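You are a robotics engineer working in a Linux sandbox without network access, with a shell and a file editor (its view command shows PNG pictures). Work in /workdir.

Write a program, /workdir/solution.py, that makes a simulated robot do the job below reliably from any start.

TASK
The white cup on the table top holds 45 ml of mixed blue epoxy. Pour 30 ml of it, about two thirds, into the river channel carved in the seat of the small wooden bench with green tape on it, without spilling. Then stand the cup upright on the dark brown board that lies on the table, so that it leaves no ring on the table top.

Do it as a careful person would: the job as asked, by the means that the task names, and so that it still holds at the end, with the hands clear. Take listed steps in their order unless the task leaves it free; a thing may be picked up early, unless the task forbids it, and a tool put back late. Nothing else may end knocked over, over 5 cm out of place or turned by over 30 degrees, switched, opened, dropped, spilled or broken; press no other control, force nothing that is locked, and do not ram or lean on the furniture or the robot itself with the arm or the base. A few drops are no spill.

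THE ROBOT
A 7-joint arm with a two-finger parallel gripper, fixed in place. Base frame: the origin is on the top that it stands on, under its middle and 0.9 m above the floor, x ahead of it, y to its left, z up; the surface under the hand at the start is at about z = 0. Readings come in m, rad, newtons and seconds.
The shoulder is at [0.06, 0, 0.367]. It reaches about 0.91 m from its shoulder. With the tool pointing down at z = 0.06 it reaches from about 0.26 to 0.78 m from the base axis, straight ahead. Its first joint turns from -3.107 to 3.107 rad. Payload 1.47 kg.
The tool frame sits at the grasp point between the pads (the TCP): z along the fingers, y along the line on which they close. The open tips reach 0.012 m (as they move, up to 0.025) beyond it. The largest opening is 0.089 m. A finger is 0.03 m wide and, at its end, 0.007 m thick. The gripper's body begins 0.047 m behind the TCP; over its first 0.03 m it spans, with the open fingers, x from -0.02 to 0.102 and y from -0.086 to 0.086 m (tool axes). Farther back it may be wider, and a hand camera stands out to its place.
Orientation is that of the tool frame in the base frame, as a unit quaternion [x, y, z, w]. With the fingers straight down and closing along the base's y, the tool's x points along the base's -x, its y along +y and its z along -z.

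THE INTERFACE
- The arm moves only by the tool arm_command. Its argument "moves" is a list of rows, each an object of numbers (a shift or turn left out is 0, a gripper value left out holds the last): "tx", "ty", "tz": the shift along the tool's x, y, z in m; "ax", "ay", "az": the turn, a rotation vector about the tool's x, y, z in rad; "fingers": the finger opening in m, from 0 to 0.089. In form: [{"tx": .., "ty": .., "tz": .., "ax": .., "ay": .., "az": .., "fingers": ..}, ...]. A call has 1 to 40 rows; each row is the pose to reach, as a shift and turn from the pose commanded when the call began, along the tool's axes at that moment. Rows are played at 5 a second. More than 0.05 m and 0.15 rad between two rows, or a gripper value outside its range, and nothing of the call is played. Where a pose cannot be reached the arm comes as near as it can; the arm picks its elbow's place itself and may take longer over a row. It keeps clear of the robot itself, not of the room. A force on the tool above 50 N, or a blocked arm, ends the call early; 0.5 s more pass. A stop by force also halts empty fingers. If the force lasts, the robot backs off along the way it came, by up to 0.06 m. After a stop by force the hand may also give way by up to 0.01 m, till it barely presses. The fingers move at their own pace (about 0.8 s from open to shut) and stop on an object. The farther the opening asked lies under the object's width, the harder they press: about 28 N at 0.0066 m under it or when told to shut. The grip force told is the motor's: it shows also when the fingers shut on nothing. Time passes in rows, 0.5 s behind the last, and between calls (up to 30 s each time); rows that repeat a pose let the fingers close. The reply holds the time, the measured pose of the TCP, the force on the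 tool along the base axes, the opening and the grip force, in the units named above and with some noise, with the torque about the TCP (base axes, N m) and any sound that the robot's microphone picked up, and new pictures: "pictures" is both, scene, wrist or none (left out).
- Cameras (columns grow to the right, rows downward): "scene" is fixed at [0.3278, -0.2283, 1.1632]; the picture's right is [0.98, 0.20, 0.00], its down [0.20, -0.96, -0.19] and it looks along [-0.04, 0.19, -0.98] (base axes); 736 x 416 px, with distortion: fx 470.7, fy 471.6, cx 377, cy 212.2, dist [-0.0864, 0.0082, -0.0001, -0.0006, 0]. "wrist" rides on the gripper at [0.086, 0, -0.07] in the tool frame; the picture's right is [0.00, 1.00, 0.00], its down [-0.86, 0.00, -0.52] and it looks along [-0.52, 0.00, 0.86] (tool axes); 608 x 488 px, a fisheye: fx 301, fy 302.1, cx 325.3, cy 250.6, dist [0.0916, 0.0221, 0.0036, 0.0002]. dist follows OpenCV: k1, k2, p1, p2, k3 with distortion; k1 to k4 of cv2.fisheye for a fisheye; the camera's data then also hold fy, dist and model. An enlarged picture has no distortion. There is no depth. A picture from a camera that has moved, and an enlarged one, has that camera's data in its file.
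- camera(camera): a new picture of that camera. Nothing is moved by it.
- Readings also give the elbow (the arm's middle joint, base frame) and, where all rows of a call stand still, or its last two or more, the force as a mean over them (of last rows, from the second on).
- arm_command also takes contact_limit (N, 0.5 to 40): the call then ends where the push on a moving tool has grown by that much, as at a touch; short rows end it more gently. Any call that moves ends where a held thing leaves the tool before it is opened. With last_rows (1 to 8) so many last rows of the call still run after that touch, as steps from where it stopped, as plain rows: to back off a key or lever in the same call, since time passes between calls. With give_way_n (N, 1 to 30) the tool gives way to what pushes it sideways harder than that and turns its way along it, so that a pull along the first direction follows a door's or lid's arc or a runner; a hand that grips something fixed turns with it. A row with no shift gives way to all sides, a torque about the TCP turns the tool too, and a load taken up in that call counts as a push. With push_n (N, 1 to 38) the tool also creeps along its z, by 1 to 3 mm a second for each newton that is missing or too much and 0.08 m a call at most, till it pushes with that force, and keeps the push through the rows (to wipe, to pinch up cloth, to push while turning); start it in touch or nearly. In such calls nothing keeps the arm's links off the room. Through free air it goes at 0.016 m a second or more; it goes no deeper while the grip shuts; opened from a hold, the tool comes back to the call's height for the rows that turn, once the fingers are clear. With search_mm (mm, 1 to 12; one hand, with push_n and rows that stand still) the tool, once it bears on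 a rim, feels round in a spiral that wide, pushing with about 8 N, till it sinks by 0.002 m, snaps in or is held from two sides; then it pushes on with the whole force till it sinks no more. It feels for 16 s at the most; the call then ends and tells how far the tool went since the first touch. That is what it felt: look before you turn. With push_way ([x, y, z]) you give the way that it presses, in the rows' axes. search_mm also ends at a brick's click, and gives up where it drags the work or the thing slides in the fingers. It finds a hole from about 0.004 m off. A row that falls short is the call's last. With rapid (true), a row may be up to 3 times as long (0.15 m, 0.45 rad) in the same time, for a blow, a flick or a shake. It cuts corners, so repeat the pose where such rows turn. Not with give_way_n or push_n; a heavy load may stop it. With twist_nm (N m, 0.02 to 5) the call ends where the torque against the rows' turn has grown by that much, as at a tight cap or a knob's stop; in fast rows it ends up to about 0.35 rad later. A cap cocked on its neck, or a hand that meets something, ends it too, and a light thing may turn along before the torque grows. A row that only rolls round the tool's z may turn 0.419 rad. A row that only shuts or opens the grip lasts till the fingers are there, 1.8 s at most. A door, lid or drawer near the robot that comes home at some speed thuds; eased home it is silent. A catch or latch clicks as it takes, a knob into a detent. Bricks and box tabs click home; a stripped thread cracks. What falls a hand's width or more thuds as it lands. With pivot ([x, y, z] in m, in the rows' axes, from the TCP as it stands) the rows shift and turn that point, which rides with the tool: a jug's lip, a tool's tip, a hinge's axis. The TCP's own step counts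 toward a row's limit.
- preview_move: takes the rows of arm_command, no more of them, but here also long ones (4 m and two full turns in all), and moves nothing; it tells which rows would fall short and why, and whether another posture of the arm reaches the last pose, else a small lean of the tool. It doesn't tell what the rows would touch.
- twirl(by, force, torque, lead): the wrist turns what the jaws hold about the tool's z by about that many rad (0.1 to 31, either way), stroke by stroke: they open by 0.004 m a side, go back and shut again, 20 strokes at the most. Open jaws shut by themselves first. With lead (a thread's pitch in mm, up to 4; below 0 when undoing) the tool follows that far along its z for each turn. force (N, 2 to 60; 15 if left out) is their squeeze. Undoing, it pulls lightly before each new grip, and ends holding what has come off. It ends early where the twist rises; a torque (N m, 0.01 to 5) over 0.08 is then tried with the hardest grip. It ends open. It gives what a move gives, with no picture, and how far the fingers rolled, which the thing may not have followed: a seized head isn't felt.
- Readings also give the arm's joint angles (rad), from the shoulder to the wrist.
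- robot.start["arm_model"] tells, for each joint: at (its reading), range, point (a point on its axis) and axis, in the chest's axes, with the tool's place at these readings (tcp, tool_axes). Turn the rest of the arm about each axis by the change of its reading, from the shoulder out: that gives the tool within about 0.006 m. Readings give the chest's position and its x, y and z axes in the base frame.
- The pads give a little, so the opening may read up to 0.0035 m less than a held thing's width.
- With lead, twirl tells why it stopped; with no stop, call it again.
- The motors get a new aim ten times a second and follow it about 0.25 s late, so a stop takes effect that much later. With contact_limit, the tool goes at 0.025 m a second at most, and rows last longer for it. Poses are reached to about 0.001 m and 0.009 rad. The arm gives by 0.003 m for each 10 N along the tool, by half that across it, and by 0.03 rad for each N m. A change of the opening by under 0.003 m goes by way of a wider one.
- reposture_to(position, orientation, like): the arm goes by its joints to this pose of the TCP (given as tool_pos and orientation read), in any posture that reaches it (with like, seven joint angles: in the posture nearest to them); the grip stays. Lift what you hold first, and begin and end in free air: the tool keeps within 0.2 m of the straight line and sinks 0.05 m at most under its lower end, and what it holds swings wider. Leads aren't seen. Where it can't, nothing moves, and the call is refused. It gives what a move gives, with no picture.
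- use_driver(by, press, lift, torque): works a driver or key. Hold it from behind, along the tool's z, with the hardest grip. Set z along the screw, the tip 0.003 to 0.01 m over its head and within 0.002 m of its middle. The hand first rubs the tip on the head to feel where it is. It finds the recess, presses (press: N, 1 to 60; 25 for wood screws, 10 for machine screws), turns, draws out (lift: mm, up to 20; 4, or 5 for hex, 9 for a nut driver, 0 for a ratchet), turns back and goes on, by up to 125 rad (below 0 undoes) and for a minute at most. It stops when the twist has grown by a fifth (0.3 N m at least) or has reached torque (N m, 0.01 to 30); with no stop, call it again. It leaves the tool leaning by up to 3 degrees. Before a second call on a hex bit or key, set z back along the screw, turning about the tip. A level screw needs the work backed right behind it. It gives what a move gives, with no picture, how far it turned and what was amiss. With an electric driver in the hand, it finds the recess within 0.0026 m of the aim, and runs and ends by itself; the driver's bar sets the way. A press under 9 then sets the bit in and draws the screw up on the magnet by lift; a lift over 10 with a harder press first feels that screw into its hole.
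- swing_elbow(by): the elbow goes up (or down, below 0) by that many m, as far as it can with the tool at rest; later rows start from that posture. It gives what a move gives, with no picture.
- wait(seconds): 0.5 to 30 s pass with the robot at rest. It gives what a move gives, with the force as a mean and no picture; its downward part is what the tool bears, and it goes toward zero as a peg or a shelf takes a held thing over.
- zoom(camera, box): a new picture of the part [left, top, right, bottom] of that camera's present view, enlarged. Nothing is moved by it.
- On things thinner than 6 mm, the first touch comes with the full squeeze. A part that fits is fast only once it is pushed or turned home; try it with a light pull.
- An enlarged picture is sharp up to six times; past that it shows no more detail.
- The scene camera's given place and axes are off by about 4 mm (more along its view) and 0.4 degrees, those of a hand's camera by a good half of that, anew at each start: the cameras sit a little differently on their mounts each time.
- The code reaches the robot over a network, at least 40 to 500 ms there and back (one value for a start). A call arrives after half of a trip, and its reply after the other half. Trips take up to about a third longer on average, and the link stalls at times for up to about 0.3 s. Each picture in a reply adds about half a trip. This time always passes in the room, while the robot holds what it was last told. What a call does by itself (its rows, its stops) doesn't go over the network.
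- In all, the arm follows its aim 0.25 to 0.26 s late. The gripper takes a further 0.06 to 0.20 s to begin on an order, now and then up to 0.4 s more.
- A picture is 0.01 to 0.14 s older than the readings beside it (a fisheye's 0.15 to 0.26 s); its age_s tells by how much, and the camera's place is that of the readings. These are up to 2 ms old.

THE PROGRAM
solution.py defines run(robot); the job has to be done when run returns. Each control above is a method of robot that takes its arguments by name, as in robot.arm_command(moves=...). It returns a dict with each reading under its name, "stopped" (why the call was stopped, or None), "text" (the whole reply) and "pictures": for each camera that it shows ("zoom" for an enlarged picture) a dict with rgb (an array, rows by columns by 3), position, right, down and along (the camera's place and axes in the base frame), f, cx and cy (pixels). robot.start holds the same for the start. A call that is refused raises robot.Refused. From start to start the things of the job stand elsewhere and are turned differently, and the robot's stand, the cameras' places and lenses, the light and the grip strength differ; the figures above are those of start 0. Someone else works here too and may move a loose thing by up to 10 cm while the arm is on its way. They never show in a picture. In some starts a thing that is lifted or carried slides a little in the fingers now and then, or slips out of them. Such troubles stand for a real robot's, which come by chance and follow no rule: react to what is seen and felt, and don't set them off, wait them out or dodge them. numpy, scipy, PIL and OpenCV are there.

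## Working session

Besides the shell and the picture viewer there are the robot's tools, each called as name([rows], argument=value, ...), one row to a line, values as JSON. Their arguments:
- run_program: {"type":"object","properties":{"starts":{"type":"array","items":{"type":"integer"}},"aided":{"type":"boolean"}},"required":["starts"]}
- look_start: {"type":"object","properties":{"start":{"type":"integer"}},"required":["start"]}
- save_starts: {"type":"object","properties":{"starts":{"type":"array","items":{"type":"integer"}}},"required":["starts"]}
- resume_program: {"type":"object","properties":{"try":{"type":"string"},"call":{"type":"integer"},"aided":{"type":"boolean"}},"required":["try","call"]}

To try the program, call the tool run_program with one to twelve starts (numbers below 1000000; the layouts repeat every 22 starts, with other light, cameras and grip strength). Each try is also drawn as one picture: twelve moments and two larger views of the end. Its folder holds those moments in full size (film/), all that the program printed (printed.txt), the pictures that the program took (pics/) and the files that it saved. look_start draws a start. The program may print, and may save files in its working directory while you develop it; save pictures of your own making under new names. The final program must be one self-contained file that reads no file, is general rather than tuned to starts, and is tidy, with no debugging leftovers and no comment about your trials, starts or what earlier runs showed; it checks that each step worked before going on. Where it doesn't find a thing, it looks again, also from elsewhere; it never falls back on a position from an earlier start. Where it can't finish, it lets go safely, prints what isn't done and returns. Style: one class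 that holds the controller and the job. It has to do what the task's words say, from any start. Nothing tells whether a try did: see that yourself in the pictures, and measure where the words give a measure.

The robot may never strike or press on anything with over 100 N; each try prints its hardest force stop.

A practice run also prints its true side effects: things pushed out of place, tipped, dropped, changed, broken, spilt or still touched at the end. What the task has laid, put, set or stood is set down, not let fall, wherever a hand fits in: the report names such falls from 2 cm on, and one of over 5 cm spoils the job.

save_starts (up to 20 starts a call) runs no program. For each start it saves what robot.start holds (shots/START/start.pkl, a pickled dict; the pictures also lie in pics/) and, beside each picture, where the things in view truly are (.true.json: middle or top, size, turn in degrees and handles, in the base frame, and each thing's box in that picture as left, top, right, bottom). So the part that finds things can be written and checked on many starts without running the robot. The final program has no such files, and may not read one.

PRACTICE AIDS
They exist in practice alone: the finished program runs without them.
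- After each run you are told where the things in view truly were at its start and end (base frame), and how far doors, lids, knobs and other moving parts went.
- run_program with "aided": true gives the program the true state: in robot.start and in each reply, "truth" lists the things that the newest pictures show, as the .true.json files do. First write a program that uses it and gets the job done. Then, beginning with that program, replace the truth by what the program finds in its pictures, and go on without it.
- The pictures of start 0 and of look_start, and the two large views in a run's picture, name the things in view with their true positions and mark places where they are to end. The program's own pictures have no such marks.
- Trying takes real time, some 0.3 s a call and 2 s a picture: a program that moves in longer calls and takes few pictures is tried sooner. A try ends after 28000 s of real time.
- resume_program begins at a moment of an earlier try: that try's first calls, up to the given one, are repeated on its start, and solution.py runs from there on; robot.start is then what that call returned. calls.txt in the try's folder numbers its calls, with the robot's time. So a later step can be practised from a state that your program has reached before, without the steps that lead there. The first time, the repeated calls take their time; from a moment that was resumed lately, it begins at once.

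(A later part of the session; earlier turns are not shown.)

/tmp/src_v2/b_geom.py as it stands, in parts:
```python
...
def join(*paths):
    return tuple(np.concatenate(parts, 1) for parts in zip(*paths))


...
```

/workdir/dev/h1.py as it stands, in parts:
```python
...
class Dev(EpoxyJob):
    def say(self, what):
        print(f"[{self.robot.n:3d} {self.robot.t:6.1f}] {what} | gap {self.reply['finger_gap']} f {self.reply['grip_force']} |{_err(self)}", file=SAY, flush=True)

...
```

```bash
cd /workdir && for s in 20 8; do echo == $s; cut -c1-190 runs/019_start$s/say.txt | sed 's/ bench .*//' | head -60; done
```

```text
== 20
[  2    0.0] look_round ('cup', 'bench', 'board') lost set() off [-1.5] | gap 0.089 f 0.1 | cup [ 2.2 -1.1  0. ]
[  3   12.6] above total 1.81 cost 0.36 pitch 45 facing 1 dq [ 0.01 -0.   -0.01 -0.    0.02 -0.01 -0.02] | gap 0.089 f 0.1 | cup [ 2.2 -1.1  0. ]
[  5   12.6] look_round ('cup', 'bench', 'board') lost set() off [-1.5 -3.3] | gap 0.089 f 0.1 | cup [-0.1 -0.3  0. ]
[  8   21.6] centre_cup | gap 0.089 f 0.1 | cup [-0.6 -0.4 -0. ]
[ 11   27.2] gauge 45.98 full 0.00 hold [-17.4   0.2  62.9] up [ 0.706 -0.005 -0.708] | gap 0.089 f 0.1 | held [-1.9  0.   0. ] tilt 0.0/0
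[ 13   32.4] grip 0.0720 | gap 0.0748 f 6.5 | cup [-2.9  2.   0. ]
[ 15   32.4] gauge 45.43 full 0.00 hold [-16.6   0.5  65.5] up [ 0.707  0.004 -0.707] | gap 0.0748 f 6.5 | held [-1.  -0.7  0. ] tilt 0.0/0
[ 18   40.4] grip 0.0689 | gap 0.071 f 7.4 | held [-4.7 -0.7 -4.2] tilt 0.1/3
[ 20   40.4] look_round ('bench',) lost set() off [-1.5 -3.3 -3.4] | gap 0.071 f 7.4 | held [-4.7 -0.7 -4.2] tilt 0.1/3
[ 22   40.4] gauge 49.06 full 0.00 hold [-20.    0.2  61.2] up [ 0.739 -0.002 -0.673] | gap 0.071 f 7.4 | held [-2.  -0.4 -0.8] tilt 2.8/3
[ 24   52.8] grip 0.0658 | gap 0.0684 f 7.2 | held [-2.  -1.3 -6.4] tilt 0.1/1
[ 26   52.8] look_round ('bench',) lost set() off [-1.5 -3.3 -3.4] | gap 0.0684 f 7.2 | held [-2.  -1.3 -6.4] tilt 0.1/1
[ 26   52.8] over cost 1.19 share 0.2 side 44 dq [ 0.   -0.   -0.01  0.    0.01 -0.   -0.  ] | gap 0.0684 f 7.2 | held [-2.  -1.3 -6.4] tilt 0.1/1
[ 29   59.8] gauge 49.13 full 0.00 hold [-21.    1.3  56.1] up [ 0.747  0.    -0.665] | gap 0.0684 f 7.4 | held [-0.5 -1.6 -1.6] tilt 0.7/1
[ 29   59.8] VOLUME 45.0 | gap 0.0684 f 7.4 | held [-0.5 -1.6 -1.6] tilt 0.7/1
[ 31   64.7] still True [0.5 0.2] | gap 0.0682 f 6.0 | held [-0.4 -4.2 -0.9] tilt 45.0/45
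[ 31   64.7] aim | gap 0.0682 f 6.0 | held [-0.4 -4.2 -0.9] tilt 45.0/45
[ 33   70.2] grip 0.0627 | gap 0.0655 f 8.3 | held [-2.3 -5.9  1. ] tilt 64.0/62
[ 35   71.4] still False [2.1 0.6] | gap 0.0655 f 7.8 | held [-2.3 -5.9  1. ] tilt 64.0/62
[ 39   78.8] gauge 48.78 full 49.13 hold [-22.8   1.   53.6] up [ 0.733  0.018 -0.68 ] | gap 0.0655 f 7.7 | held [-0.1 -2.2 -1.8] tilt 1.7/2
[ 43   84.2] gauge 48.45 full 49.13 hold [-22.9   0.6  53.5] up [ 0.729  0.017 -0.684] | gap 0.0655 f 7.7 | held [-0.3 -1.5 -1.2] tilt 0.1/0
[ 43   84.2] VOLUME 44.4 | gap 0.0655 f 7.7 | held [-0.3 -1.5 -1.2] tilt 0.1/0
[ 45   88.7] still True [-0.2  0.2] | gap 0.0655 f 7.7 | held [-0.9 -2.2  0.3] tilt 45.1/45
[ 45   88.7] aim | gap 0.0655 f 7.7 | held [-0.9 -2.2  0.3] tilt 45.1/45
[ 48   93.3] still True [-0.3 -0.3] | gap 0.0655 f 7.0 | held [-1.2 -1.9  1.3] tilt 64.1/64
[ 50  105.4] tilt 76.6 | gap 0.0655 f 7.3 | held [-0.9 -1.6  1.8] tilt 76.4/76
[ 52  108.1] still True [-0.5 -0.4] | gap 0.0655 f 7.7 | held [-0.1 -1.   1.3] tilt 76.4/76
[ 53  111.7] tilt 78.6 | gap 0.0655 f 8.0 | held [-0.7 -1.7  0.9] tilt 78.8/79
[ 60  132.4] gauge 12.48 full 49.13 hold [-22.5   0.6  53.9] up [ 0.731  0.019 -0.682] | gap 0.0655 f 7.1 | held [-0.8 -2.3 -1.4] tilt 0.1/0
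[ 60  132.4] VOLUME 11.4 | gap 0.0655 f 7.1 | held [-0.8 -2.3 -1.4] tilt 0.1/0
[ 62  132.4] look_round ('board',) lost set() off [-1.5 -3.3 -3.4] | gap 0.0655 f 7.1 | held [-0.8 -2.3 -1.4] tilt 0.1/0
[ 64  142.6] grip 0.0596 | gap 0.0626 f 7.4 | held [-6.4 -0.6 -4.1] tilt 0.2/4
[ 66  142.6] look_round ('board',) lost set() off [-1.5 -3.3 -3.4] | gap 0.0626 f 7.4 | held [-6.4 -0.6 -4.1] tilt 0.2/4
[ 69  148.7] gauge 9.90 full 49.13 hold [-28.    0.3  48.2] up [ 0.796 -0.004 -0.606] | gap 0.0622 f 5.6 | held [-2.6 -0.  -1.4] tilt 5.8/5
[ 69  148.7] check_board wrist | gap 0.0622 f 5.6 | held [-2.6 -0.  -1.4] tilt 5.8/5
[ 71  153.7] grip 0.0565 | gap 0.0598 f 7.9 | held [-4.3  0.1 -1.4] tilt 0.3/1
[ 73  153.7] gauge 11.71 full 49.13 hold [-29.4   0.7  48.3] up [ 0.799 -0.007 -0.601] | gap 0.0598 f 7.9 | held [-2.9 -0.3 -1.6] tilt 0.6/1
[ 73  153.7] check_board wrist | gap 0.0598 f 7.9 | held [-2.9 -0.3 -1.6] tilt 0.6/1
[ 89  646.2] set_down [ 0.6715 -0.2683  0.019 ] | gap 0.0595 f 6.5 | held [-3.9 -0.3 -1.7] tilt 0.6/3
[ 92  653.1] grip 0.0890 | gap 0.0887 f 0.0 | cup [-2.7 -0.6  0. ]
[ 93  656.0] down | gap 0.0887 f 0.0 | cup [-2.7 -0.6  0. ]
[111 1146.9] centre_cup | gap 0.0887 f 0.2 | cup [-1.4 -0.5 -0. ]
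[112 1146.9] check_board wrist | gap 0.0887 f 0.2 | cup [-1.4 -0.5 -0. ]
[113 1151.0] end | gap 0.0887 f 0.0 | cup [-1.4 -0.5 -0. ]
== 8
[  2    0.0] look_round ('cup', 'bench', 'board') lost set() off [-1.1] | gap 0.0887 f 0.1 | cup [ 5.6 -2.1  0. ]
[  3   15.5] above total 1.47 cost 0.24 pitch 45 facing 69 dq [-0.02 -0.01  0.03  0.01 -0.02 -0.01  0.01] | gap 0.0887 f 0.2 | cup [ 5.6 -2.1  0. ]
[  5   15.5] look_round ('cup', 'bench', 'board') lost set() off [-1.1 -2.5] | gap 0.0887 f 0.2 | cup [-2.7 -4.9  0. ]
[  8   24.3] centre_cup | gap 0.0887 f 0.0 | cup [-0.4 -2.2 -0. ]
[ 11   30.0] gauge 45.44 full 0.00 hold [-15.3  -2.9  67.6] up [ 0.71   0.001 -0.705] | gap 0.0887 f 0.1 | held [-1.  -2.2 -0. ] tilt 0.0/0
[ 13   35.0] grip 0.0720 | gap 0.0754 f 7.6 | cup [-1.  -3.2 -0. ]
[ 15   35.0] gauge 45.53 full 0.00 hold [-16.5  -0.3  65.9] up [ 0.704  0.004 -0.711] | gap 0.0754 f 7.6 | held [-1.1 -2.   0. ] tilt 0.0/0
[ 18   43.2] grip 0.0689 | gap 0.0711 f 8.9 | held [-1.6 -4.   0.4] tilt 0.1/3
[ 20   43.2] look_round ('bench',) lost set() off [-1.1 -2.5 -2. ] | gap 0.0711 f 8.9 | held [-1.6 -4.   0.4] tilt 0.1/3
[ 22   43.2] gauge 48.50 full 0.00 hold [-19.4   0.1  64.9] up [ 0.746  0.009 -0.666] | gap 0.0711 f 8.9 | held [-0.7 -2.5  0.2] tilt 3.5/3
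[ 24   53.9] grip 0.0658 | gap 0.0688 f 10.0 | held [-1.1 -2.4  1.2] tilt 0.0/0
[ 26   53.9] look_round ('bench',) lost set() off [-1.1 -2.5 -2. ] | gap 0.0688 f 10.0 | held [-1.1 -2.4  1.2] tilt 0.0/0
[ 26   53.9] over cost 0.99 share 0.72 side 22 dq [ 0.    0.01 -0.01 -0.01  0.    0.    0.  ] | gap 0.0688 f 10.0 | held [-1.1 -2.4  1.2] tilt 0.0/0
[ 29   61.7] gauge 46.32 full 0.00 hold [-20.1  -0.   65.9] up [ 0.746  0.01  -0.665] | gap 0.0688 f 9.6 | held [-1.1 -1.7  0.2] tilt 0.1/0
[ 29   61.7] VOLUME 45.0 | gap 0.0688 f 9.6 | held [-1.1 -1.7  0.2] tilt 0.1/0
[ 31   68.9] grip 0.0627 | gap 0.0656 f 10.5 | held [-2.9 -5.5  2.3] tilt 44.8/47
[ 32   68.9] still False [4.6 0.3] | gap 0.0656 f 10.5 | held [-2.9 -5.5  1.3] tilt 44.8/47
[ 36   75.9] gauge 47.89 full 46.32 hold [-23.6   0.3  63. ] up [ 0.769 -0.016 -0.639] | gap 0.0656 f 10.3 | held [-1.3 -2.7 -0.8] tilt 2.7/3
[ 40   81.4] gauge 46.79 full 46.32 hold [-23.7   0.2  63.1] up [ 0.769 -0.012 -0.639] | gap 0.0656 f 10.2 | held [-1.  -1.9 -0.8] tilt 0.4/1
[ 40   81.4] VOLUME 45.5 | gap 0.0656 f 10.2 | held [-1.  -1.9 -0.8] tilt 0.4/1
[ 42   86.2] still True [0.2 0.6] | gap 0.0656 f 10.1 | held [-0.7 -1.5  1.1] tilt 44.9/45
[ 42   86.2] aim | gap 0.0656 f 10.1 | held [-0.7 -1.5  1.1] tilt 44.9/45
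[ 45   90.8] still True [1.  0.1] | gap 0.0656 f 10.3 | held [-0.9 -2.1  2.1] tilt 64.0/64
[ 47  103.5] tilt 76.6 | gap 0.0656 f 9.3 | held [-1.1 -1.8  2. ] tilt 76.8/77
[ 49  106.2] still True [-0.3  0.1] | gap 0.0656 f 10.2 | held [-1.2 -1.6  2.2] tilt 76.8/77
[ 50  109.9] tilt 78.6 | gap 0.0656 f 10.4 | held [-1.2 -1.5  2.7] tilt 78.0/78
[ 55  129.7] grip 0.0596 | gap 0.0633 f 11.3 | held [-2.6 -4.1 -6.2] tilt 0.2/3
[ 58  132.4] gauge 17.27 full 46.32 hold [-25.3   0.4  57.8] up [ 0.788 -0.04  -0.615] | gap 0.0626 f 11.0 | held [-1.6 -3.1 -1.6] tilt 2.6/3
[ 62  137.8] gauge 18.11 full 46.32 hold [-26.4  -0.   57.7] up [ 0.799 -0.043 -0.6  ] | gap 0.0626 f 11.4 | held [-1.6 -1.8 -2.3] tilt 0.8/0
[ 62  137.8] VOLUME 17.6 | gap 0.0626 f 11.4 | held [-1.6 -1.8 -2.3] tilt 0.8/0
[ 64  142.3] still True [ 0.1 -0.6] | gap 0.0626 f 10.2 | held [-1.7 -3.  -0.6] tilt 45.1/44
[ 64  142.3] aim | gap 0.0626 f 10.2 | held [-1.7 -3.  -0.6] tilt 45.1/44
[ 67  147.5] still True [-0.2 -0.2] | gap 0.0626 f 10.7 | held [-1.4 -2.3  0.7] tilt 73.3/72
[ 68  152.5] tilt 77.4 | gap 0.0626 f 10.2 | held [-1.4 -2.   1.1] tilt 77.7/77
[ 70  155.2] still True [-0.2 -0.2] | gap 0.0626 f 10.8 | held [-1.5 -2.4  1. ] tilt 77.7/77
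[ 71  158.6] tilt 79.4 | gap 0.0626 f 10.4 | held [-1.7 -2.5  1.4] tilt 79.2/78
[ 78  178.9] gauge 17.37 full 46.32 hold [-26.5   0.   58.2] up [ 0.799 -0.04  -0.601] | gap 0.0626 f 10.6 | held [-1.1 -1.9 -2.3] tilt 0.1/1
[ 78  178.9] VOLUME 16.9 | gap 0.0626 f 10.6 | held [-1.1 -1.9 -2.3] tilt 0.1/1
[ 80  178.9] look_round ('board',) lost set() off [-1.1 -2.5 -2. ] | gap 0.0626 f 10.6 | held [-1.1 -1.9 -2.3] tilt 0.1/1
[ 83  187.0] look_round ('board',) lost set() off [-1.1 -2.5 -2. ] | gap 0.0626 f 10.4 | held [-2.7 -2.2 -3. ] tilt 0.3/1
[ 88  198.3] recovered | gap 0.0621 f 8.0 | held [-1.9 -1.  -7. ] tilt 0.2/0
[ 90  198.3] look_round ('board',) lost set() off [-1.1 -2.5 -2. ] | gap 0.0621 f 8.0 | held [-1.9 -1.  -7. ] tilt 0.2/0
[ 93  203.1] look_round ('board',) lost set() off [-1.1 -2.5 -2. ] | gap 0.0621 f 7.7 | held [-2.5 -1.8 -6.3] tilt 0.2/0
[ 96  209.3] gauge 17.54 full 46.32 hold [-25.6  -0.2  53.8] up [ 0.797 -0.032 -0.603] | gap 0.0621 f 8.6 | held [-2.9 -1.7 -1.8] tilt 0.5/1
[ 97  209.3] check_board scene | gap 0.0621 f 8.6 | held [-2.9 -1.7 -1.8] tilt 0.5/1
[100  212.8] gauge 17.26 full 46.32 hold [-25.2   0.1  53.7] up [ 0.796 -0.034 -0.604] | gap 0.0621 f 8.5 | held [-3.2 -2.4 -2.2] tilt 0.1/1
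[100  212.8] check_board wrist | gap 0.0621 f 8.5 | held [-3.2 -2.4 -2.2] tilt 0.1/1
[116  705.4] set_down [ 0.6367 -0.3423  0.019 ] | gap 0.0621 f 7.6 | held [-3.2 -2.2 -2.3] tilt 0.1/1
[119  712.4] grip 0.0890 | gap 0.0888 f 0.1 | cup [-2.9 -1.3  0. ]
[120  715.3] down | gap 0.0888 f 0.1 | cup [-2.9 -1.3  0. ]
[138 1206.3] centre_cup | gap 0.0888 f 0.0 | cup [-3.1 -1.2  0. ]
[139 1206.3] check_board wrist | gap 0.0888 f 0.0 | cup [-3.1 -1.2  0. ]
[140 1210.5] end | gap 0.0888 f 0.1 | cup [-3.1 -1.2  0. ]
```

```bash
cd /workdir && cut -c1-190 runs/019_start4/say.txt | sed 's/ bench .*//' | sed -n 20,50p; sed -n 25,45p runs/019_start4/log.txt | cut -c1-150; sed -n 44,56p runs/019_start4/calls.txt | cut -c1-250
```

```text
[ 44  103.6] gauge 12.38 full 46.03 hold [-18.4   0.1  66.5] up [ 0.706  0.    -0.708] | gap 0.0747 f 6.8 | held [ 0.5 -1.2 -0.3] tilt 0.3/0
[ 44  103.6] VOLUME 12.1 | gap 0.0747 f 6.8 | held [ 0.5 -1.2 -0.3] tilt 0.3/0
[ 46  103.6] look_round ('board',) lost set() off [-2.9 -4.4 -4.9] | gap 0.0747 f 6.8 | held [ 0.5 -1.2 -0.3] tilt 0.3/0
[ 49  111.4] look_round ('board',) lost set() off [-2.9 -4.4 -4.9] | gap 0.0747 f 6.9 | held [ 0.5 -0.4 -0.2] tilt 0.2/0
[ 53  118.6] look_round ('board',) lost set() off [-2.9 -4.4 -4.9] | gap 0.0747 f 6.8 | held [ 0.8 -0.7 -0.4] tilt 0.4/0
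[ 56  123.7] look_round ('board',) lost set() off [-2.9 -4.4 -4.9] | gap 0.0747 f 7.1 | held [ 0.6 -0.4 -0.9] tilt 0.1/0
[ 59  129.0] gauge 13.53 full 46.03 hold [-18.6   0.2  66.9] up [ 0.709  0.002 -0.705] | gap 0.0747 f 6.8 | held [ 0.9 -1.4 -0.5] tilt 0.1/0
[ 59  129.0] check_board wrist | gap 0.0747 f 6.8 | held [ 0.9 -1.4 -0.5] tilt 0.1/0
[ 62  131.8] gauge 13.65 full 46.03 hold [-19.    0.8  66. ] up [ 0.707 -0.    -0.708] | gap 0.0747 f 6.5 | held [ 0.7 -1.7 -0.6] tilt 0.1/0
[ 62  131.8] check_board wrist | gap 0.0747 f 6.5 | held [ 0.7 -1.7 -0.6] tilt 0.1/0
[ 78  624.8] set_down [ 0.8543 -0.2681  0.019 ] | gap 0.0741 f 6.2 | held [ 0.9 -2.1  0.1] tilt 0.1/1
[ 81  631.7] grip 0.0890 | gap 0.0884 f 0.0 | cup [ 1.2 -2.4  0. ]
[ 82  634.7] down | gap 0.0884 f 0.1 | cup [ 1.2 -2.4  0. ]
[100 1126.2] centre_cup | gap 0.0884 f 0.0 | cup [ 0.7 -1.3  0. ]
[101 1126.2] check_board wrist | gap 0.0884 f 0.0 | cup [ 0.7 -1.3  0. ]
[102 1130.4] end | gap 0.0884 f 0.2 | cup [ 0.7 -1.3  0. ]
51 118.6 arm_command gap 0.0747 f 6.8 pos [0.893, -0.2638, 0.3062] F [-1.0, 0.4, -1.2] [([0.91, -0.268, 0.287], 0)]
54 123.7 arm_command gap 0.0747 f 7.1 pos [0.8417, -0.257, 0.3216] F [-1.2, -0.5, 0.2] [([0.857, -0.266, 0.302], 0)]
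57 129.0 arm_command gap 0.0747 f 6.8 pos [0.8408, -0.2559, 0.1264] F [0.6, -0.3, -0.2] [([0.856, -0.264, 0.107], 0)]
60 131.8 arm_command gap 0.0747 f 6.5 pos [0.8376, -0.2575, 0.1044] F [0.3, -0.4, -0.2] [([0.853, -0.266, 0.085], 0)]
63 164.0 wait gap 0.0747 f 6.5 pos [0.8378, -0.2579, 0.1051] F [-0.3, -0.6, -0.4] [([0.853, -0.266, 0.086], 0)]
64 194.7 wait gap 0.0747 f 7.1 pos [0.8378, -0.2579, 0.1051] F [-0.1, -0.3, -1.3] [([0.853, -0.266, 0.086], 0)]
65 225.4 wait gap 0.0747 f 6.7 pos [0.8378, -0.2579, 0.1051] F [0.4, 0.8, -0.6] [([0.853, -0.266, 0.086], 0)]
66 256.1 wait gap 0.0747 f 6.7 pos [0.8378, -0.2578, 0.1051] F [1.0, -0.6, 0.1] [([0.853, -0.266, 0.086], 0)]
67 286.9 wait gap 0.0747 f 6.7 pos [0.8378, -0.2579, 0.1051] F [-0.1, 0.9, -0.2] [([0.853, -0.266, 0.086], 0)]
68 317.6 wait gap 0.0747 f 6.8 pos [0.8378, -0.2578, 0.1051] F [0.0, 0.1, -0.2] [([0.853, -0.266, 0.086], 1)]
69 348.4 wait gap 0.0743 f 6.7 pos [0.8378, -0.2579, 0.1051] F [0.6, 0.7, -0.3] [([0.853, -0.266, 0.086], 1)]
70 379.1 wait gap 0.0743 f 6.8 pos [0.8378, -0.2579, 0.1051] F [0.0, -0.3, -0.5] [([0.853, -0.266, 0.086], 1)]
71 409.8 wait gap 0.0741 f 6.7 pos [0.8378, -0.2579, 0.1051] F [-0.5, -0.1, 0.1] [([0.853, -0.266, 0.086], 1)]
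72 440.5 wait gap 0.0741 f 6.8 pos [0.8378, -0.2579, 0.1051] F [-0.3, 0.3, -1.6] [([0.853, -0.266, 0.086], 1)]
73 471.2 wait gap 0.0741 f 6.5 pos [0.8378, -0.2579, 0.1051] F [0.9, -0.2, 0.5] [([0.853, -0.266, 0.086], 1)]
74 501.9 wait gap 0.0741 f 6.3 pos [0.8378, -0.2579, 0.1051] F [-0.6, -0.3, -0.8] [([0.853, -0.266, 0.086], 1)]
75 532.6 wait gap 0.0741 f 6.4 pos [0.8378, -0.2579, 0.1051] F [0.2, -0.1, -0.6] [([0.853, -0.266, 0.086], 1)]
76 563.4 wait gap 0.0741 f 6.7 pos [0.8378, -0.2579, 0.1051] F [0.0, -0.4, 0.2] [([0.853, -0.266, 0.086], 1)]
77 594.1 wait gap 0.0741 f 6.4 pos [0.8378, -0.2579, 0.1051] F [1.0, -0.2, -0.3] [([0.853, -0.266, 0.086], 1)]
78 624.8 wait gap 0.0741 f 6.2 pos [0.8378, -0.2579, 0.1051] F [0.9, 0.6, -1.4] [([0.853, -0.266, 0.086], 1)]
79 626.6 arm_command gap 0.0741 f 6.0 pos [0.8383, -0.258, 0.0965] F [-0.2, -0.8, -0.2] [([0.853, -0.266, 0.077], 1)]
44 104.4 s zoom
45 105.5 s camera
46 105.9 s camera
47 111.4 s arm_command
48 111.7 s camera
49 112.0 s camera
50 116.1 s arm_command
51 118.6 s arm_command
52 118.9 s camera
53 119.2 s camera
54 123.7 s arm_command
55 123.9 s camera
56 124.3 s camera
```

```bash
cd /workdir && grep -l -i "crack" runs/*/printed.txt; for f in $(grep -l -i "crack" runs/0{0,1}*/printed.txt | grep -v 019); do echo == $f; grep -i -B6 -A2 "crack" $f | cut -c1-170 | head -24; done | head -150; ls dev
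```

```text
runs/006_start5/printed.txt
runs/007_start5/printed.txt
runs/019_start20/printed.txt
runs/019_start8/printed.txt
== runs/006_start5/printed.txt
grip_force: 12.3
joint angles: [-0.538, 0.915, -0.01, 2.1, 0.003, -0.754, 0.009]
elbow: [0.2886, -0.1367, 0.5061]
joints allow a turn about the tool's z of: [5.061, -5.061]
chest position: [0.0001, -0.0, 0.3669]
chest axes: [[1.0, 0.0, 0.0001], [0.0, 1.0, -0.0001], [-0.0001, 0.0001, 1.0]]
heard: crack
[{'name': 'mixing cup', 'centre': [0.599, -0.33, 0.047], 'size': [0.088, 0.086, 0.095], 'yaw': -164.0, 'tilt': 0, 'foot_top_z': [0.0, 0.095]}]
lift 26.9 [-0.522, 0.206, -0.026, 2.271, -0.002, -0.209, 0.009] 0.0642 10.8 [-0.07, 0.37, -0.38] [0.591, -0.3233, 0.3207]
== runs/007_start5/printed.txt
0.0805 35.5 0.0809 0.0 [0.0, -0.1, -0.02] [0.5905, -0.3241, 0.0701] [] [[0.598, -0.329, 0.047]]
0.08 37.6 0.0806 0.1 [-0.04, 0.06, 0.06] [0.5905, -0.3241, 0.0701] [] [[0.598, -0.329, 0.047]]
0.0795 39.8 0.0806 0.3 [-0.1, -0.14, 0.06] [0.5905, -0.3241, 0.0701] [] [[0.598, -0.329, 0.047]]
0.079 42.4 0.0792 1.3 [-0.29, 0.08, 0.18] [0.5905, -0.3241, 0.0701] [] [[0.599, -0.329, 0.047]]
0.0785 44.4 0.0787 0.8 [0.0, 0.06, -0.09] [0.5905, -0.3241, 0.0701] [] [[0.599, -0.329, 0.047]]
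0.078 46.4 0.0787 0.7 [-0.21, 0.05, -0.29] [0.5905, -0.3241, 0.0701] [] [[0.599, -0.329, 0.047]]
0.0775 49.3 0.0771 0.1 [-0.44, 0.08, 0.32] [0.5903, -0.324, 0.0695] ['heard: crack'] [[0.599, -0.329, 0.047]]
base.py
cam.py
exp_pour1.py
h1.py
kin.py
lib.py
mont.py
t1.py
t10.py
t11.py
t12.py
t13.py
t14.py
t15.py
t16.py
t17.py
t18.py
t19.py
t2.py
t20.py
t21.py
t3.py
t4.py
t5.py
t6.py
t7.py
t8.py
t9.py
tile.py
tp.py
x1.py
x2.py
x3.py
x4.py
x5.py
x6.py
x7.py
```

```bash
cd /workdir && cat runs/006_start5/printed.txt | cut -c1-200 | head -40; echo; cat runs/007_start5/printed.txt | cut -c1-170 | head -40; ls runs; for f in dev/x[1-6].py; do echo "#### $f"; head -40 $f | cut -c1-160; done | head -150
```

```text
[-5.47355092e-01  1.62471647e-01 -6.22116759e-04  2.22706964e+00
 -1.02922102e-03 -1.20642312e-01  1.22434350e-03]
pre 6.7 [-0.543, 0.719, -0.005, 2.36, -0.007, -0.81, 0.007] 0.0891 0.0 [-0.05, -0.19, -0.12] [0.5461, -0.2959, 0.1157]
at 9.9 [-0.545, 0.923, -0.007, 2.096, -0.009, -0.75, 0.009] 0.0891 0.1 [-0.47, -0.02, -0.27] [0.5913, -0.3239, 0.0713]
[-0.09, -0.01, -0.04]
grip 23.9 [-0.538, 0.915, -0.01, 2.1, 0.003, -0.754, 0.009] 0.0652 12.3 [-1.23, 0.75, 4.95] [0.5918, -0.3247, 0.0758]
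time_s: 23.9
tool_pos: [0.5918, -0.3247, 0.0758]
orientation: [0.87, -0.246, 0.41, 0.116]
ft_force: [-1.6, -0.3, 6.8]
mean force: [-1.23, 0.75, 4.95]
torque: [-0.08, 0.01, -0.01]
finger_gap: 0.0652
grip_force: 12.3
joint angles: [-0.538, 0.915, -0.01, 2.1, 0.003, -0.754, 0.009]
elbow: [0.2886, -0.1367, 0.5061]
joints allow a turn about the tool's z of: [5.061, -5.061]
chest position: [0.0001, -0.0, 0.3669]
chest axes: [[1.0, 0.0, 0.0001], [0.0, 1.0, -0.0001], [-0.0001, 0.0001, 1.0]]
heard: crack
[{'name': 'mixing cup', 'centre': [0.599, -0.33, 0.047], 'size': [0.088, 0.086, 0.095], 'yaw': -164.0, 'tilt': 0, 'foot_top_z': [0.0, 0.095]}]
lift 26.9 [-0.522, 0.206, -0.026, 2.271, -0.002, -0.209, 0.009] 0.0642 10.8 [-0.07, 0.37, -0.38] [0.591, -0.3233, 0.3207]
[{'name': 'mixing cup', 'centre': [0.598, -0.328, 0.292], 'size': [0.088, 0.086, 0.095], 'yaw': -164.0, 'tilt': 0, 'foot_top_z': [0.245, 0.34]}]
[0.02, 0.0, -0.48]
over 41.2 [0.023, 0.155, 0.187, 2.389, 0.202, -0.279, -0.188] 0.0642 10.2 None [0.6423, 0.0957, 0.308]
t30 43.4 [0.546, 0.211, -0.4, 2.019, 0.14, 0.581, -0.093] 0.0642 10.1 None [0.6367, 0.0946, 0.2948]
t50 46.0 [0.466, 0.476, -0.368, 1.62, 0.185, 1.079, -0.113] 0.0642 10.8 [-0.46, 0.22, 0.31] [0.6412, 0.0957, 0.2644]
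t56 48.2 [0.428, 0.579, -0.354, 1.454, 0.197, 1.248, -0.115] 0.0642 10.4 [-0.05, 0.03, -0.02] [0.6437, 0.0959, 0.2593]
[-0.21, -0.05, -0.37]
t60 56.8 [0.401, 0.653, -0.346, 1.321, 0.201, 1.375, -0.112] 0.0642 10.5 [-0.16, 0.16, -0.75] [0.6462, 0.0964, 0.2619]
[0.12, -0.15, -0.69]
t62 65.3 [0.382, 0.696, -0.339, 1.241, 0.206, 1.45, -0.112] 0.0642 10.2 [-0.01, 0.0, -0.68] [0.6467, 0.0968, 0.263]
[-0.04, -0.01, -0.59]
t64 73.9 [0.37, 0.737, -0.335, 1.166, 0.206, 1.515, -0.106] 0.0642 9.7 [0.11, 0.05, -0.58] [0.648, 0.097, 0.2651]
[0.09, 0.05, -0.54]
t66 82.4 [0.346, 0.794, -0.326, 1.061, 0.211, 1.599, -0.103] 0.0642 10.6 [-0.1, 0.03, -0.73] [0.6497, 0.0974, 0.2668]
[-0.11, 0.1, -0.62]
t68 91.0 [0.33, 0.845, -0.319, 0.969, 0.211, 1.67, -0.096] 0.0642 10.5 [-0.26, 0.17, -0.44] [0.6508, 0.0976, 0.268]
[0.01, -0.05, -0.38]
t70 99.5 [0.298, 0.925, -0.307, 0.822, 0.218, 1.772, -0.089] 0.0642 9.9 [0.05, -0.18, -0.28] [0.6522, 0.098, 0.2691]

0.086 11.8 0.0863 0.1 [0.01, 0.12, -0.07] [0.5905, -0.3242, 0.0715] [] [[0.596, -0.327, 0.047]]
0.0855 14.0 0.0863 0.1 [-0.11, -0.08, -0.41] [0.5905, -0.3242, 0.0715] [] [[0.596, -0.327, 0.047]]
0.085 16.1 0.0847 0.3 [-0.05, -0.06, 0.1] [0.5905, -0.3242, 0.0715] [] [[0.596, -0.328, 0.047]]
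0.0845 18.1 0.0847 0.7 [-0.01, 0.1, 0.17] [0.5905, -0.3242, 0.0715] [] [[0.596, -0.328, 0.047]]
0.084 20.1 0.0843 1.2 [-0.04, -0.28, 0.13] [0.5904, -0.3242, 0.0715] [] [[0.596, -0.328, 0.047]]
0.0835 22.3 0.0848 0.1 [-0.09, -0.03, 0.04] [0.5904, -0.3242, 0.0714] [] [[0.596, -0.328, 0.047]]
0.083 24.3 0.0845 0.4 [-0.09, 0.02, 0.11] [0.5905, -0.3242, 0.0714] [] [[0.596, -0.328, 0.047]]
0.0825 26.8 0.0829 0.0 [-0.21, 0.24, 0.9] [0.5902, -0.3238, 0.0705] [] [[0.597, -0.328, 0.047]]
0.082 28.9 0.0829 0.1 [-0.22, -0.01, 0.21] [0.5905, -0.324, 0.0706] [] [[0.597, -0.328, 0.047]]
0.0815 31.1 0.0817 0.3 [-0.3, 0.05, 0.69] [0.5901, -0.324, 0.0699] [] [[0.597, -0.328, 0.047]]
0.081 33.5 0.0809 0.0 [-0.18, 0.17, 0.62] [0.5906, -0.3241, 0.0701] [] [[0.598, -0.329, 0.047]]
0.0805 35.5 0.0809 0.0 [0.0, -0.1, -0.02] [0.5905, -0.3241, 0.0701] [] [[0.598, -0.329, 0.047]]
0.08 37.6 0.0806 0.1 [-0.04, 0.06, 0.06] [0.5905, -0.3241, 0.0701] [] [[0.598, -0.329, 0.047]]
0.0795 39.8 0.0806 0.3 [-0.1, -0.14, 0.06] [0.5905, -0.3241, 0.0701] [] [[0.598, -0.329, 0.047]]
0.079 42.4 0.0792 1.3 [-0.29, 0.08, 0.18] [0.5905, -0.3241, 0.0701] [] [[0.599, -0.329, 0.047]]
0.0785 44.4 0.0787 0.8 [0.0, 0.06, -0.09] [0.5905, -0.3241, 0.0701] [] [[0.599, -0.329, 0.047]]
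0.078 46.4 0.0787 0.7 [-0.21, 0.05, -0.29] [0.5905, -0.3241, 0.0701] [] [[0.599, -0.329, 0.047]]
0.0775 49.3 0.0771 0.1 [-0.44, 0.08, 0.32] [0.5903, -0.324, 0.0695] ['heard: crack'] [[0.599, -0.329, 0.047]]
003_start0
004_start9
005_start11
006_start5
007_start5
008_start5
009_start5
010_start9
011_start3
012_start3
013_start3
014_start1
014_start3
014_start5
014_start9
015_start0
015_start18
015_start5
016_start0
016_start1
016_start10
016_start11
016_start12
016_start2
016_start3
016_start4
016_start6
016_start7
016_start8
016_start9
017_start0
017_start12
017_start2
017_start6
018_start0
018_start1
018_start10
018_start12
018_start13
018_start14
018_start15
018_start6
019_start16
019_start17
019_start18
019_start19
019_start2
019_start20
019_start21
019_start3
019_start4
019_start5
019_start7
019_start8
#### dev/x1.py

    def snap(self, name, zoom=True):
        r = self.robot.camera(camera='wrist')
        out = {'pictures': dict(r['pictures']), 'pos': self.position, 'R': self.orientation, 'q': self.joints, 'truth': r.get('truth'), 'hold': self.hold, 'keys
        if zoom and self.hold is not None:
            att = self.orientation @ self.hold[1].T; foot = self.position - att @ self.hold[0]
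            v = dict(r['pictures']['wrist']); v['position'] = np.array(v['position'])
            box = box_round(v, foot + ring(0.05, CUP_HEIGHT) @ att.T)
            out['pictures'].update(self.robot.zoom(camera='wrist', box=box)['pictures'])
        import pickle
        pickle.dump(out, open(name + '.pkl', 'wb'))
        s = ''
        if self.hold is not None:
            att = self.orientation @ self.hold[1].T; foot = self.position - att @ self.hold[0]
            s = f'model centre {np.round(foot + att[:, 2] * .047, 4)} tilt {np.degrees(np.arccos(att[2, 2])):.2f}'
        print(name, self.reply['time_s'], self.reply['finger_gap'], self.reply['grip_force'], self.reply.get('mean force'), s,
              [(t['centre'], t['tilt'], t['foot_top_z']) for t in r['truth'] if 'cup' in t['name']], [l for l in self.reply['text'].split('\n') if 'heard' in l]

    def work(self):
        T = {t['name']: t for t in self.robot.start['truth']}
        self.cup = np.array(T['mixing cup']['centre'][:2])
        self.bench = np.r_[T['model bench']['centre'][:2], T['model bench']['yaw'] * DEG]
        self.board = np.r_[T['walnut offcut']['centre'][:2], (T['walnut offcut']['yaw'] + 90) * DEG]
        plan = self.plan_grasps()[0]
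        print(plan)
        hold = hold_at(plan['pitch']); foot = np.r_[self.cup, 0.]; facing = np.array([plan['facing']])
        leave = leave_path(hold, foot[None], facing)
        self.read(self.robot.reposture_to(position=leave[0][0, -1].tolist(), orientation=Rotation.from_matrix(leave[1][0, -1]).as_quat().tolist(), like=plan['ab
        print(self.joints)
        self.snap('above')
        print(self.move(leave[0][0, :1:-1], leave[1][0, :1:-1]))
        self.snap('standoff')
        print(self.move(leave[0][0, 0], leave[1][0, 0], stride=0.012))
        print(self.move(leave[0][0, 0], leave[1][0, 0], stride=0.012))
        self.hold = (about_z(-facing[0]) @ (self.position - foot), about_z(-facing[0]) @ self.orientation)
        self.snap('at')
        self.grip(0.075)
        self.snap('grip')
        up = lift_path(hold, foot[None], facing, [0.02, CARRY_HEIGHT])
        print(self.move(up[0][0, 0], up[1][0, 0], stride=0.008))
#### dev/x2.py

    def snap(self, name, zoom=True):
        r = self.robot.camera(camera='wrist')
        out = {'pictures': dict(r['pictures']), 'pos': self.position, 'R': self.orientation, 'q': self.joints, 'truth': r.get('truth'), 'hold': self.hold, 'keys
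        if zoom and self.hold is not None:
            att = self.orientation @ self.hold[1].T; foot = self.position - att @ self.hold[0]
            v = dict(r['pictures']['wrist']); v['position'] = np.array(v['position'])
            box = box_round(v, foot + ring(0.05, CUP_HEIGHT) @ att.T)
            out['pictures'].update(self.robot.zoom(camera='wrist', box=box)['pictures'])
            if name[0] != 'p':
                out['pictures']['pool'] = self.robot.zoom(camera='wrist', box=box_round(v, foot + ring(0.04, 0.02) @ att.T))['pictures']['zoom']
        import pickle
        pickle.dump(out, open(name + '.pkl', 'wb'))
        s = ''
        if self.hold is not None:
            att = self.orientation @ self.hold[1].T; foot = self.position - att @ self.hold[0]
            s = f'model centre {np.round(foot + att[:, 2] * .047, 4)} tilt {np.degrees(np.arccos(att[2, 2])):.2f}'
        print(name, self.reply['time_s'], self.reply['finger_gap'], self.reply['grip_force'], self.reply.get('mean force'), s,
              [(t['centre'], t['tilt'], t['foot_top_z']) for t in r['truth'] if 'cup' in t['name']], [l for l in self.reply['text'].split('\n') if 'heard' in l]

    def work(self):
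        T = {t['name']: t for t in self.robot.start['truth']}
        self.cup = np.array(T['mixing cup']['centre'][:2])
        self.bench = np.r_[T['model bench']['centre'][:2], T['model bench']['yaw'] * DEG]
        self.board = np.r_[T['walnut offcut']['centre'][:2], (T['walnut offcut']['yaw'] + 90) * DEG]
        plan = self.plan_grasps()[0]
        print(plan)
        hold = hold_at(plan['pitch']); foot = np.r_[self.cup, 0.]; facing = np.array([plan['facing']])
        leave = leave_path(hold, foot[None], facing)
        self.read(self.robot.reposture_to(position=leave[0][0, -1].tolist(), orientation=Rotation.from_matrix(leave[1][0, -1]).as_quat().tolist(), like=plan['ab
        print(self.joints)
        self.snap('above')
        print(self.move(leave[0][0, :1:-1], leave[1][0, :1:-1]))
        self.snap('standoff')
        print(self.move(leave[0][0, 0], leave[1][0, 0], stride=0.012))
        print(self.move(leave[0][0, 0], leave[1][0, 0], stride=0.012))
        self.hold = (about_z(-facing[0]) @ (self.position - foot), about_z(-facing[0]) @ self.orientation)
        self.snap('at')
        for _ in range(6):
            self.pause(30); print('EMPTY', self.reply['mean force'])
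#### dev/x3.py

    def snap(self, name, zoom=True):
        r = self.robot.camera(camera='wrist')
        out = {'pictures': dict(r['pictures']), 'pos': self.position, 'R': self.orientation, 'q': self.joints, 'truth': r.get('truth'), 'hold': self.hold, 'keys
        if zoom and self.hold is not None:
            att = self.orientation @ self.hold[1].T; foot = self.position - att @ self.hold[0]
            v = dict(r['pictures']['wrist']); v['position'] = np.array(v['position'])
            box = box_round(v, foot + ring(0.05, CUP_HEIGHT) @ att.T)
            out['pictures'].update(self.robot.zoom(camera='wrist', box=box)['pictures'])
            if name[0] != 'p':
                out['pictures']['pool'] = self.robot.zoom(camera='wrist', box=box_round(v, foot + ring(0.04, 0.02) @ att.T))['pictures']['zoom']
        import pickle
        pickle.dump(out, open(name + '.pkl', 'wb'))
        s = ''
        if self.hold is not None:
            att = self.orientation @ self.hold[1].T; foot = self.position - att @ self.hold[0]
            s = f'model centre {np.round(foot + att[:, 2] * .047, 4)} tilt {np.degrees(np.arccos(att[2, 2])):.2f}'
        print(name, self.reply['time_s'], self.reply['finger_gap'], self.reply['grip_force'], self.reply.get('mean force'), s,
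              [(t['centre'], t['tilt'], t['foot_top_z']) for t in r['truth'] if 'cup' in t['name']], [l for l in self.reply['text'].split('\n') if 'heard' in l]

    def work(self):
        T = {t['name']: t for t in self.robot.start['truth']}
        self.cup = np.array(T['mixing cup']['centre'][:2])
        self.bench = np.r_[T['model bench']['centre'][:2], T['model bench']['yaw'] * DEG]
        self.board = np.r_[T['walnut offcut']['centre'][:2], (T['walnut offcut']['yaw'] + 90) * DEG]
        plan = self.plan_grasps()[0]
        print(plan)
        hold = hold_at(plan['pitch']); foot = np.r_[self.cup, 0.]; facing = np.array([plan['facing']])
        leave = leave_path(hold, foot[None], facing)
        self.read(self.robot.reposture_to(position=leave[0][0, -1].tolist(), orientation=Rotation.from_matrix(leave[1][0, -1]).as_quat().tolist(), like=plan['ab
        print(self.joints)
        self.snap('above')
        print(self.move(leave[0][0, :1:-1], leave[1][0, :1:-1]))
        self.snap('standoff')
        print(self.move(leave[0][0, 0], leave[1][0, 0], stride=0.012))
        print(self.move(leave[0][0, 0], leave[1][0, 0], stride=0.012))
        self.hold = (about_z(-facing[0]) @ (self.position - foot), about_z(-facing[0]) @ self.orientation)
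        self.snap('at')
        for _ in range(0):
            self.pause(30); print('EMPTY', self.reply['mean force'])
#### dev/x4.py

    def work(self):
        T = {t['name']: t for t in self.robot.start['truth']}
        self.bench = np.r_[0.49, -0.147, 83 * DEG]
        self.hold = hold_at(45 * DEG)
        way = np.array([4.784132349168433])
        target = on_thing(self.bench, along_channel(np.array([0.52]))[0], SEAT_HEIGHT)
        now = 0
        def tilt(to, swing):
            nonlocal now
            p = tilt_path(self.hold, target, way, way, np.linspace(now, to, 8)[1:] * DEG)
            r = self.move(p[0][0], p[1][0], stride=0.02, swing=swing, pictures='wrist')
            now = to
            att = self.orientation @ self.hold[1].T; foot = self.position - att @ self.hold[0]
            print(to, r, self.reply['time_s'], self.reply['finger_gap'], self.reply['grip_force'], self.reply['ft_force'], np.round(foot + att[:, 2] * .047, 4),
                  [(t['centre'], t['tilt']) for t in self.reply['truth'] if 'cup' in t['name']])
            return r
        self.grip(0.071); print(self.reply["text"])
        for t in (15, 30, 45, 55, 62): tilt(t, 0.06)
        for t in range(64, 83, 2):
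            if tilt(t, 0.006): break


def run(robot):
    class R:
        start = dict(robot.start, **{k: v for k, v in START.items() if k not in robot.start})
```

```bash
cd /workdir && cat > dev/t22.py <<'EOF'
import re,glob,numpy as np
def width(hx,hz,up):
    # pad's upper edge in the cup frame
    c,s=up[0],-up[2]
    t=np.linspace(-20,16,73)
    x=hx+15*s+t*c; z=hz+15*c-t*s
    r=28+0.16*z
    w=2*np.sqrt(np.maximum(r*r-x*x,0)); i=w.argmax()
    return w[i],t[i],z[i]
for f in sorted(glob.glob('runs/01[6789]*/say.txt')):
    rows=[]
    for l in open(f):
        m=re.match(r'\[\s*(\d+).*gauge .* hold \[(.*?)\] up \[(.*?)\] \| gap (\S+) f (\S+)',l)
        if not m: continue
        h=np.array(m[2].split(),float); up=np.array(m[3].split(),float); gap=float(m[4])*1000; F=float(m[5])
        if gap>85: continue
        w,t,z=width(h[0],h[2],up)
        rows.append((int(m[1]),gap,w-gap,F,t,z))
    if rows:
        out=[]; last=None
        for r in rows:
            if last is None or abs(r[1]-last[1])>0.5 or abs(r[2]-last[2])>0.8: out.append(f"g{r[1]:.1f} sq{r[2]:.1f} F{r[3]:.1f} t{r[4]:.0f}"); last=r
        print(f.split('/')[1],' | '.join(out))
EOF
python3 dev/t22.py
```

```text
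018_start0 g74.5 sq5.1 F9.3 t0
018_start1 g74.5 sq4.8 F6.9 t1
018_start10 g74.9 sq4.3 F7.3 t2 | g68.8 sq7.4 F8.6 t7 | g75.1 sq5.2 F6.6 t-3 | g71.7 sq8.9 F8.9 t0
018_start12 g74.3 sq5.3 F7.5 t0 | g70.5 sq5.8 F5.7 t16 | g68.2 sq7.9 F6.3 t16 | g74.5 sq5.3 F6.8 t-1
018_start13 g74.6 sq4.6 F9.1 t2
018_start14 g74.2 sq6.0 F8.6 t-2 | g73.6 sq5.9 F6.8 t-0 | g73.6 sq4.9 F4.6 t2 | g70.3 sq6.2 F6.6 t8
018_start15 g74.5 sq5.0 F7.1 t2
018_start6 g75.0 sq4.6 F8.8 t3 | g71.0 sq8.2 F7.0 t6
019_start16 g75.3 sq4.4 F6.2 t-1
019_start17 g74.5 sq5.1 F8.6 t2
019_start18 g75.1 sq4.5 F8.0 t-2
019_start19 g74.5 sq4.9 F6.6 t1 | g74.0 sq5.8 F6.5 t-0
019_start2 g74.5 sq5.0 F7.9 t0 | g73.9 sq5.8 F7.6 t1
019_start20 g74.8 sq4.7 F6.5 t-0 | g71.0 sq6.1 F7.4 t6 | g68.4 sq6.8 F7.4 t8 | g65.5 sq8.2 F7.7 t10 | g62.2 sq8.9 F5.6 t16 | g59.8 sq10.8 F7.9 t16
019_start21 g74.4 sq5.0 F8.3 t2
019_start3 g74.9 sq4.9 F10.5 t-0
019_start4 g74.9 sq4.5 F8.4 t1
019_start5 g75.1 sq4.6 F7.6 t1
019_start7 g75.4 sq4.4 F7.9 t-1 | g74.8 sq5.4 F6.4 t-2
019_start8 g75.4 sq4.2 F7.6 t-1 | g71.1 sq7.4 F8.9 t5 | g68.8 sq9.8 F9.6 t6 | g65.6 sq11.2 F10.3 t12 | g62.6 sq12.2 F11.0 t14
```

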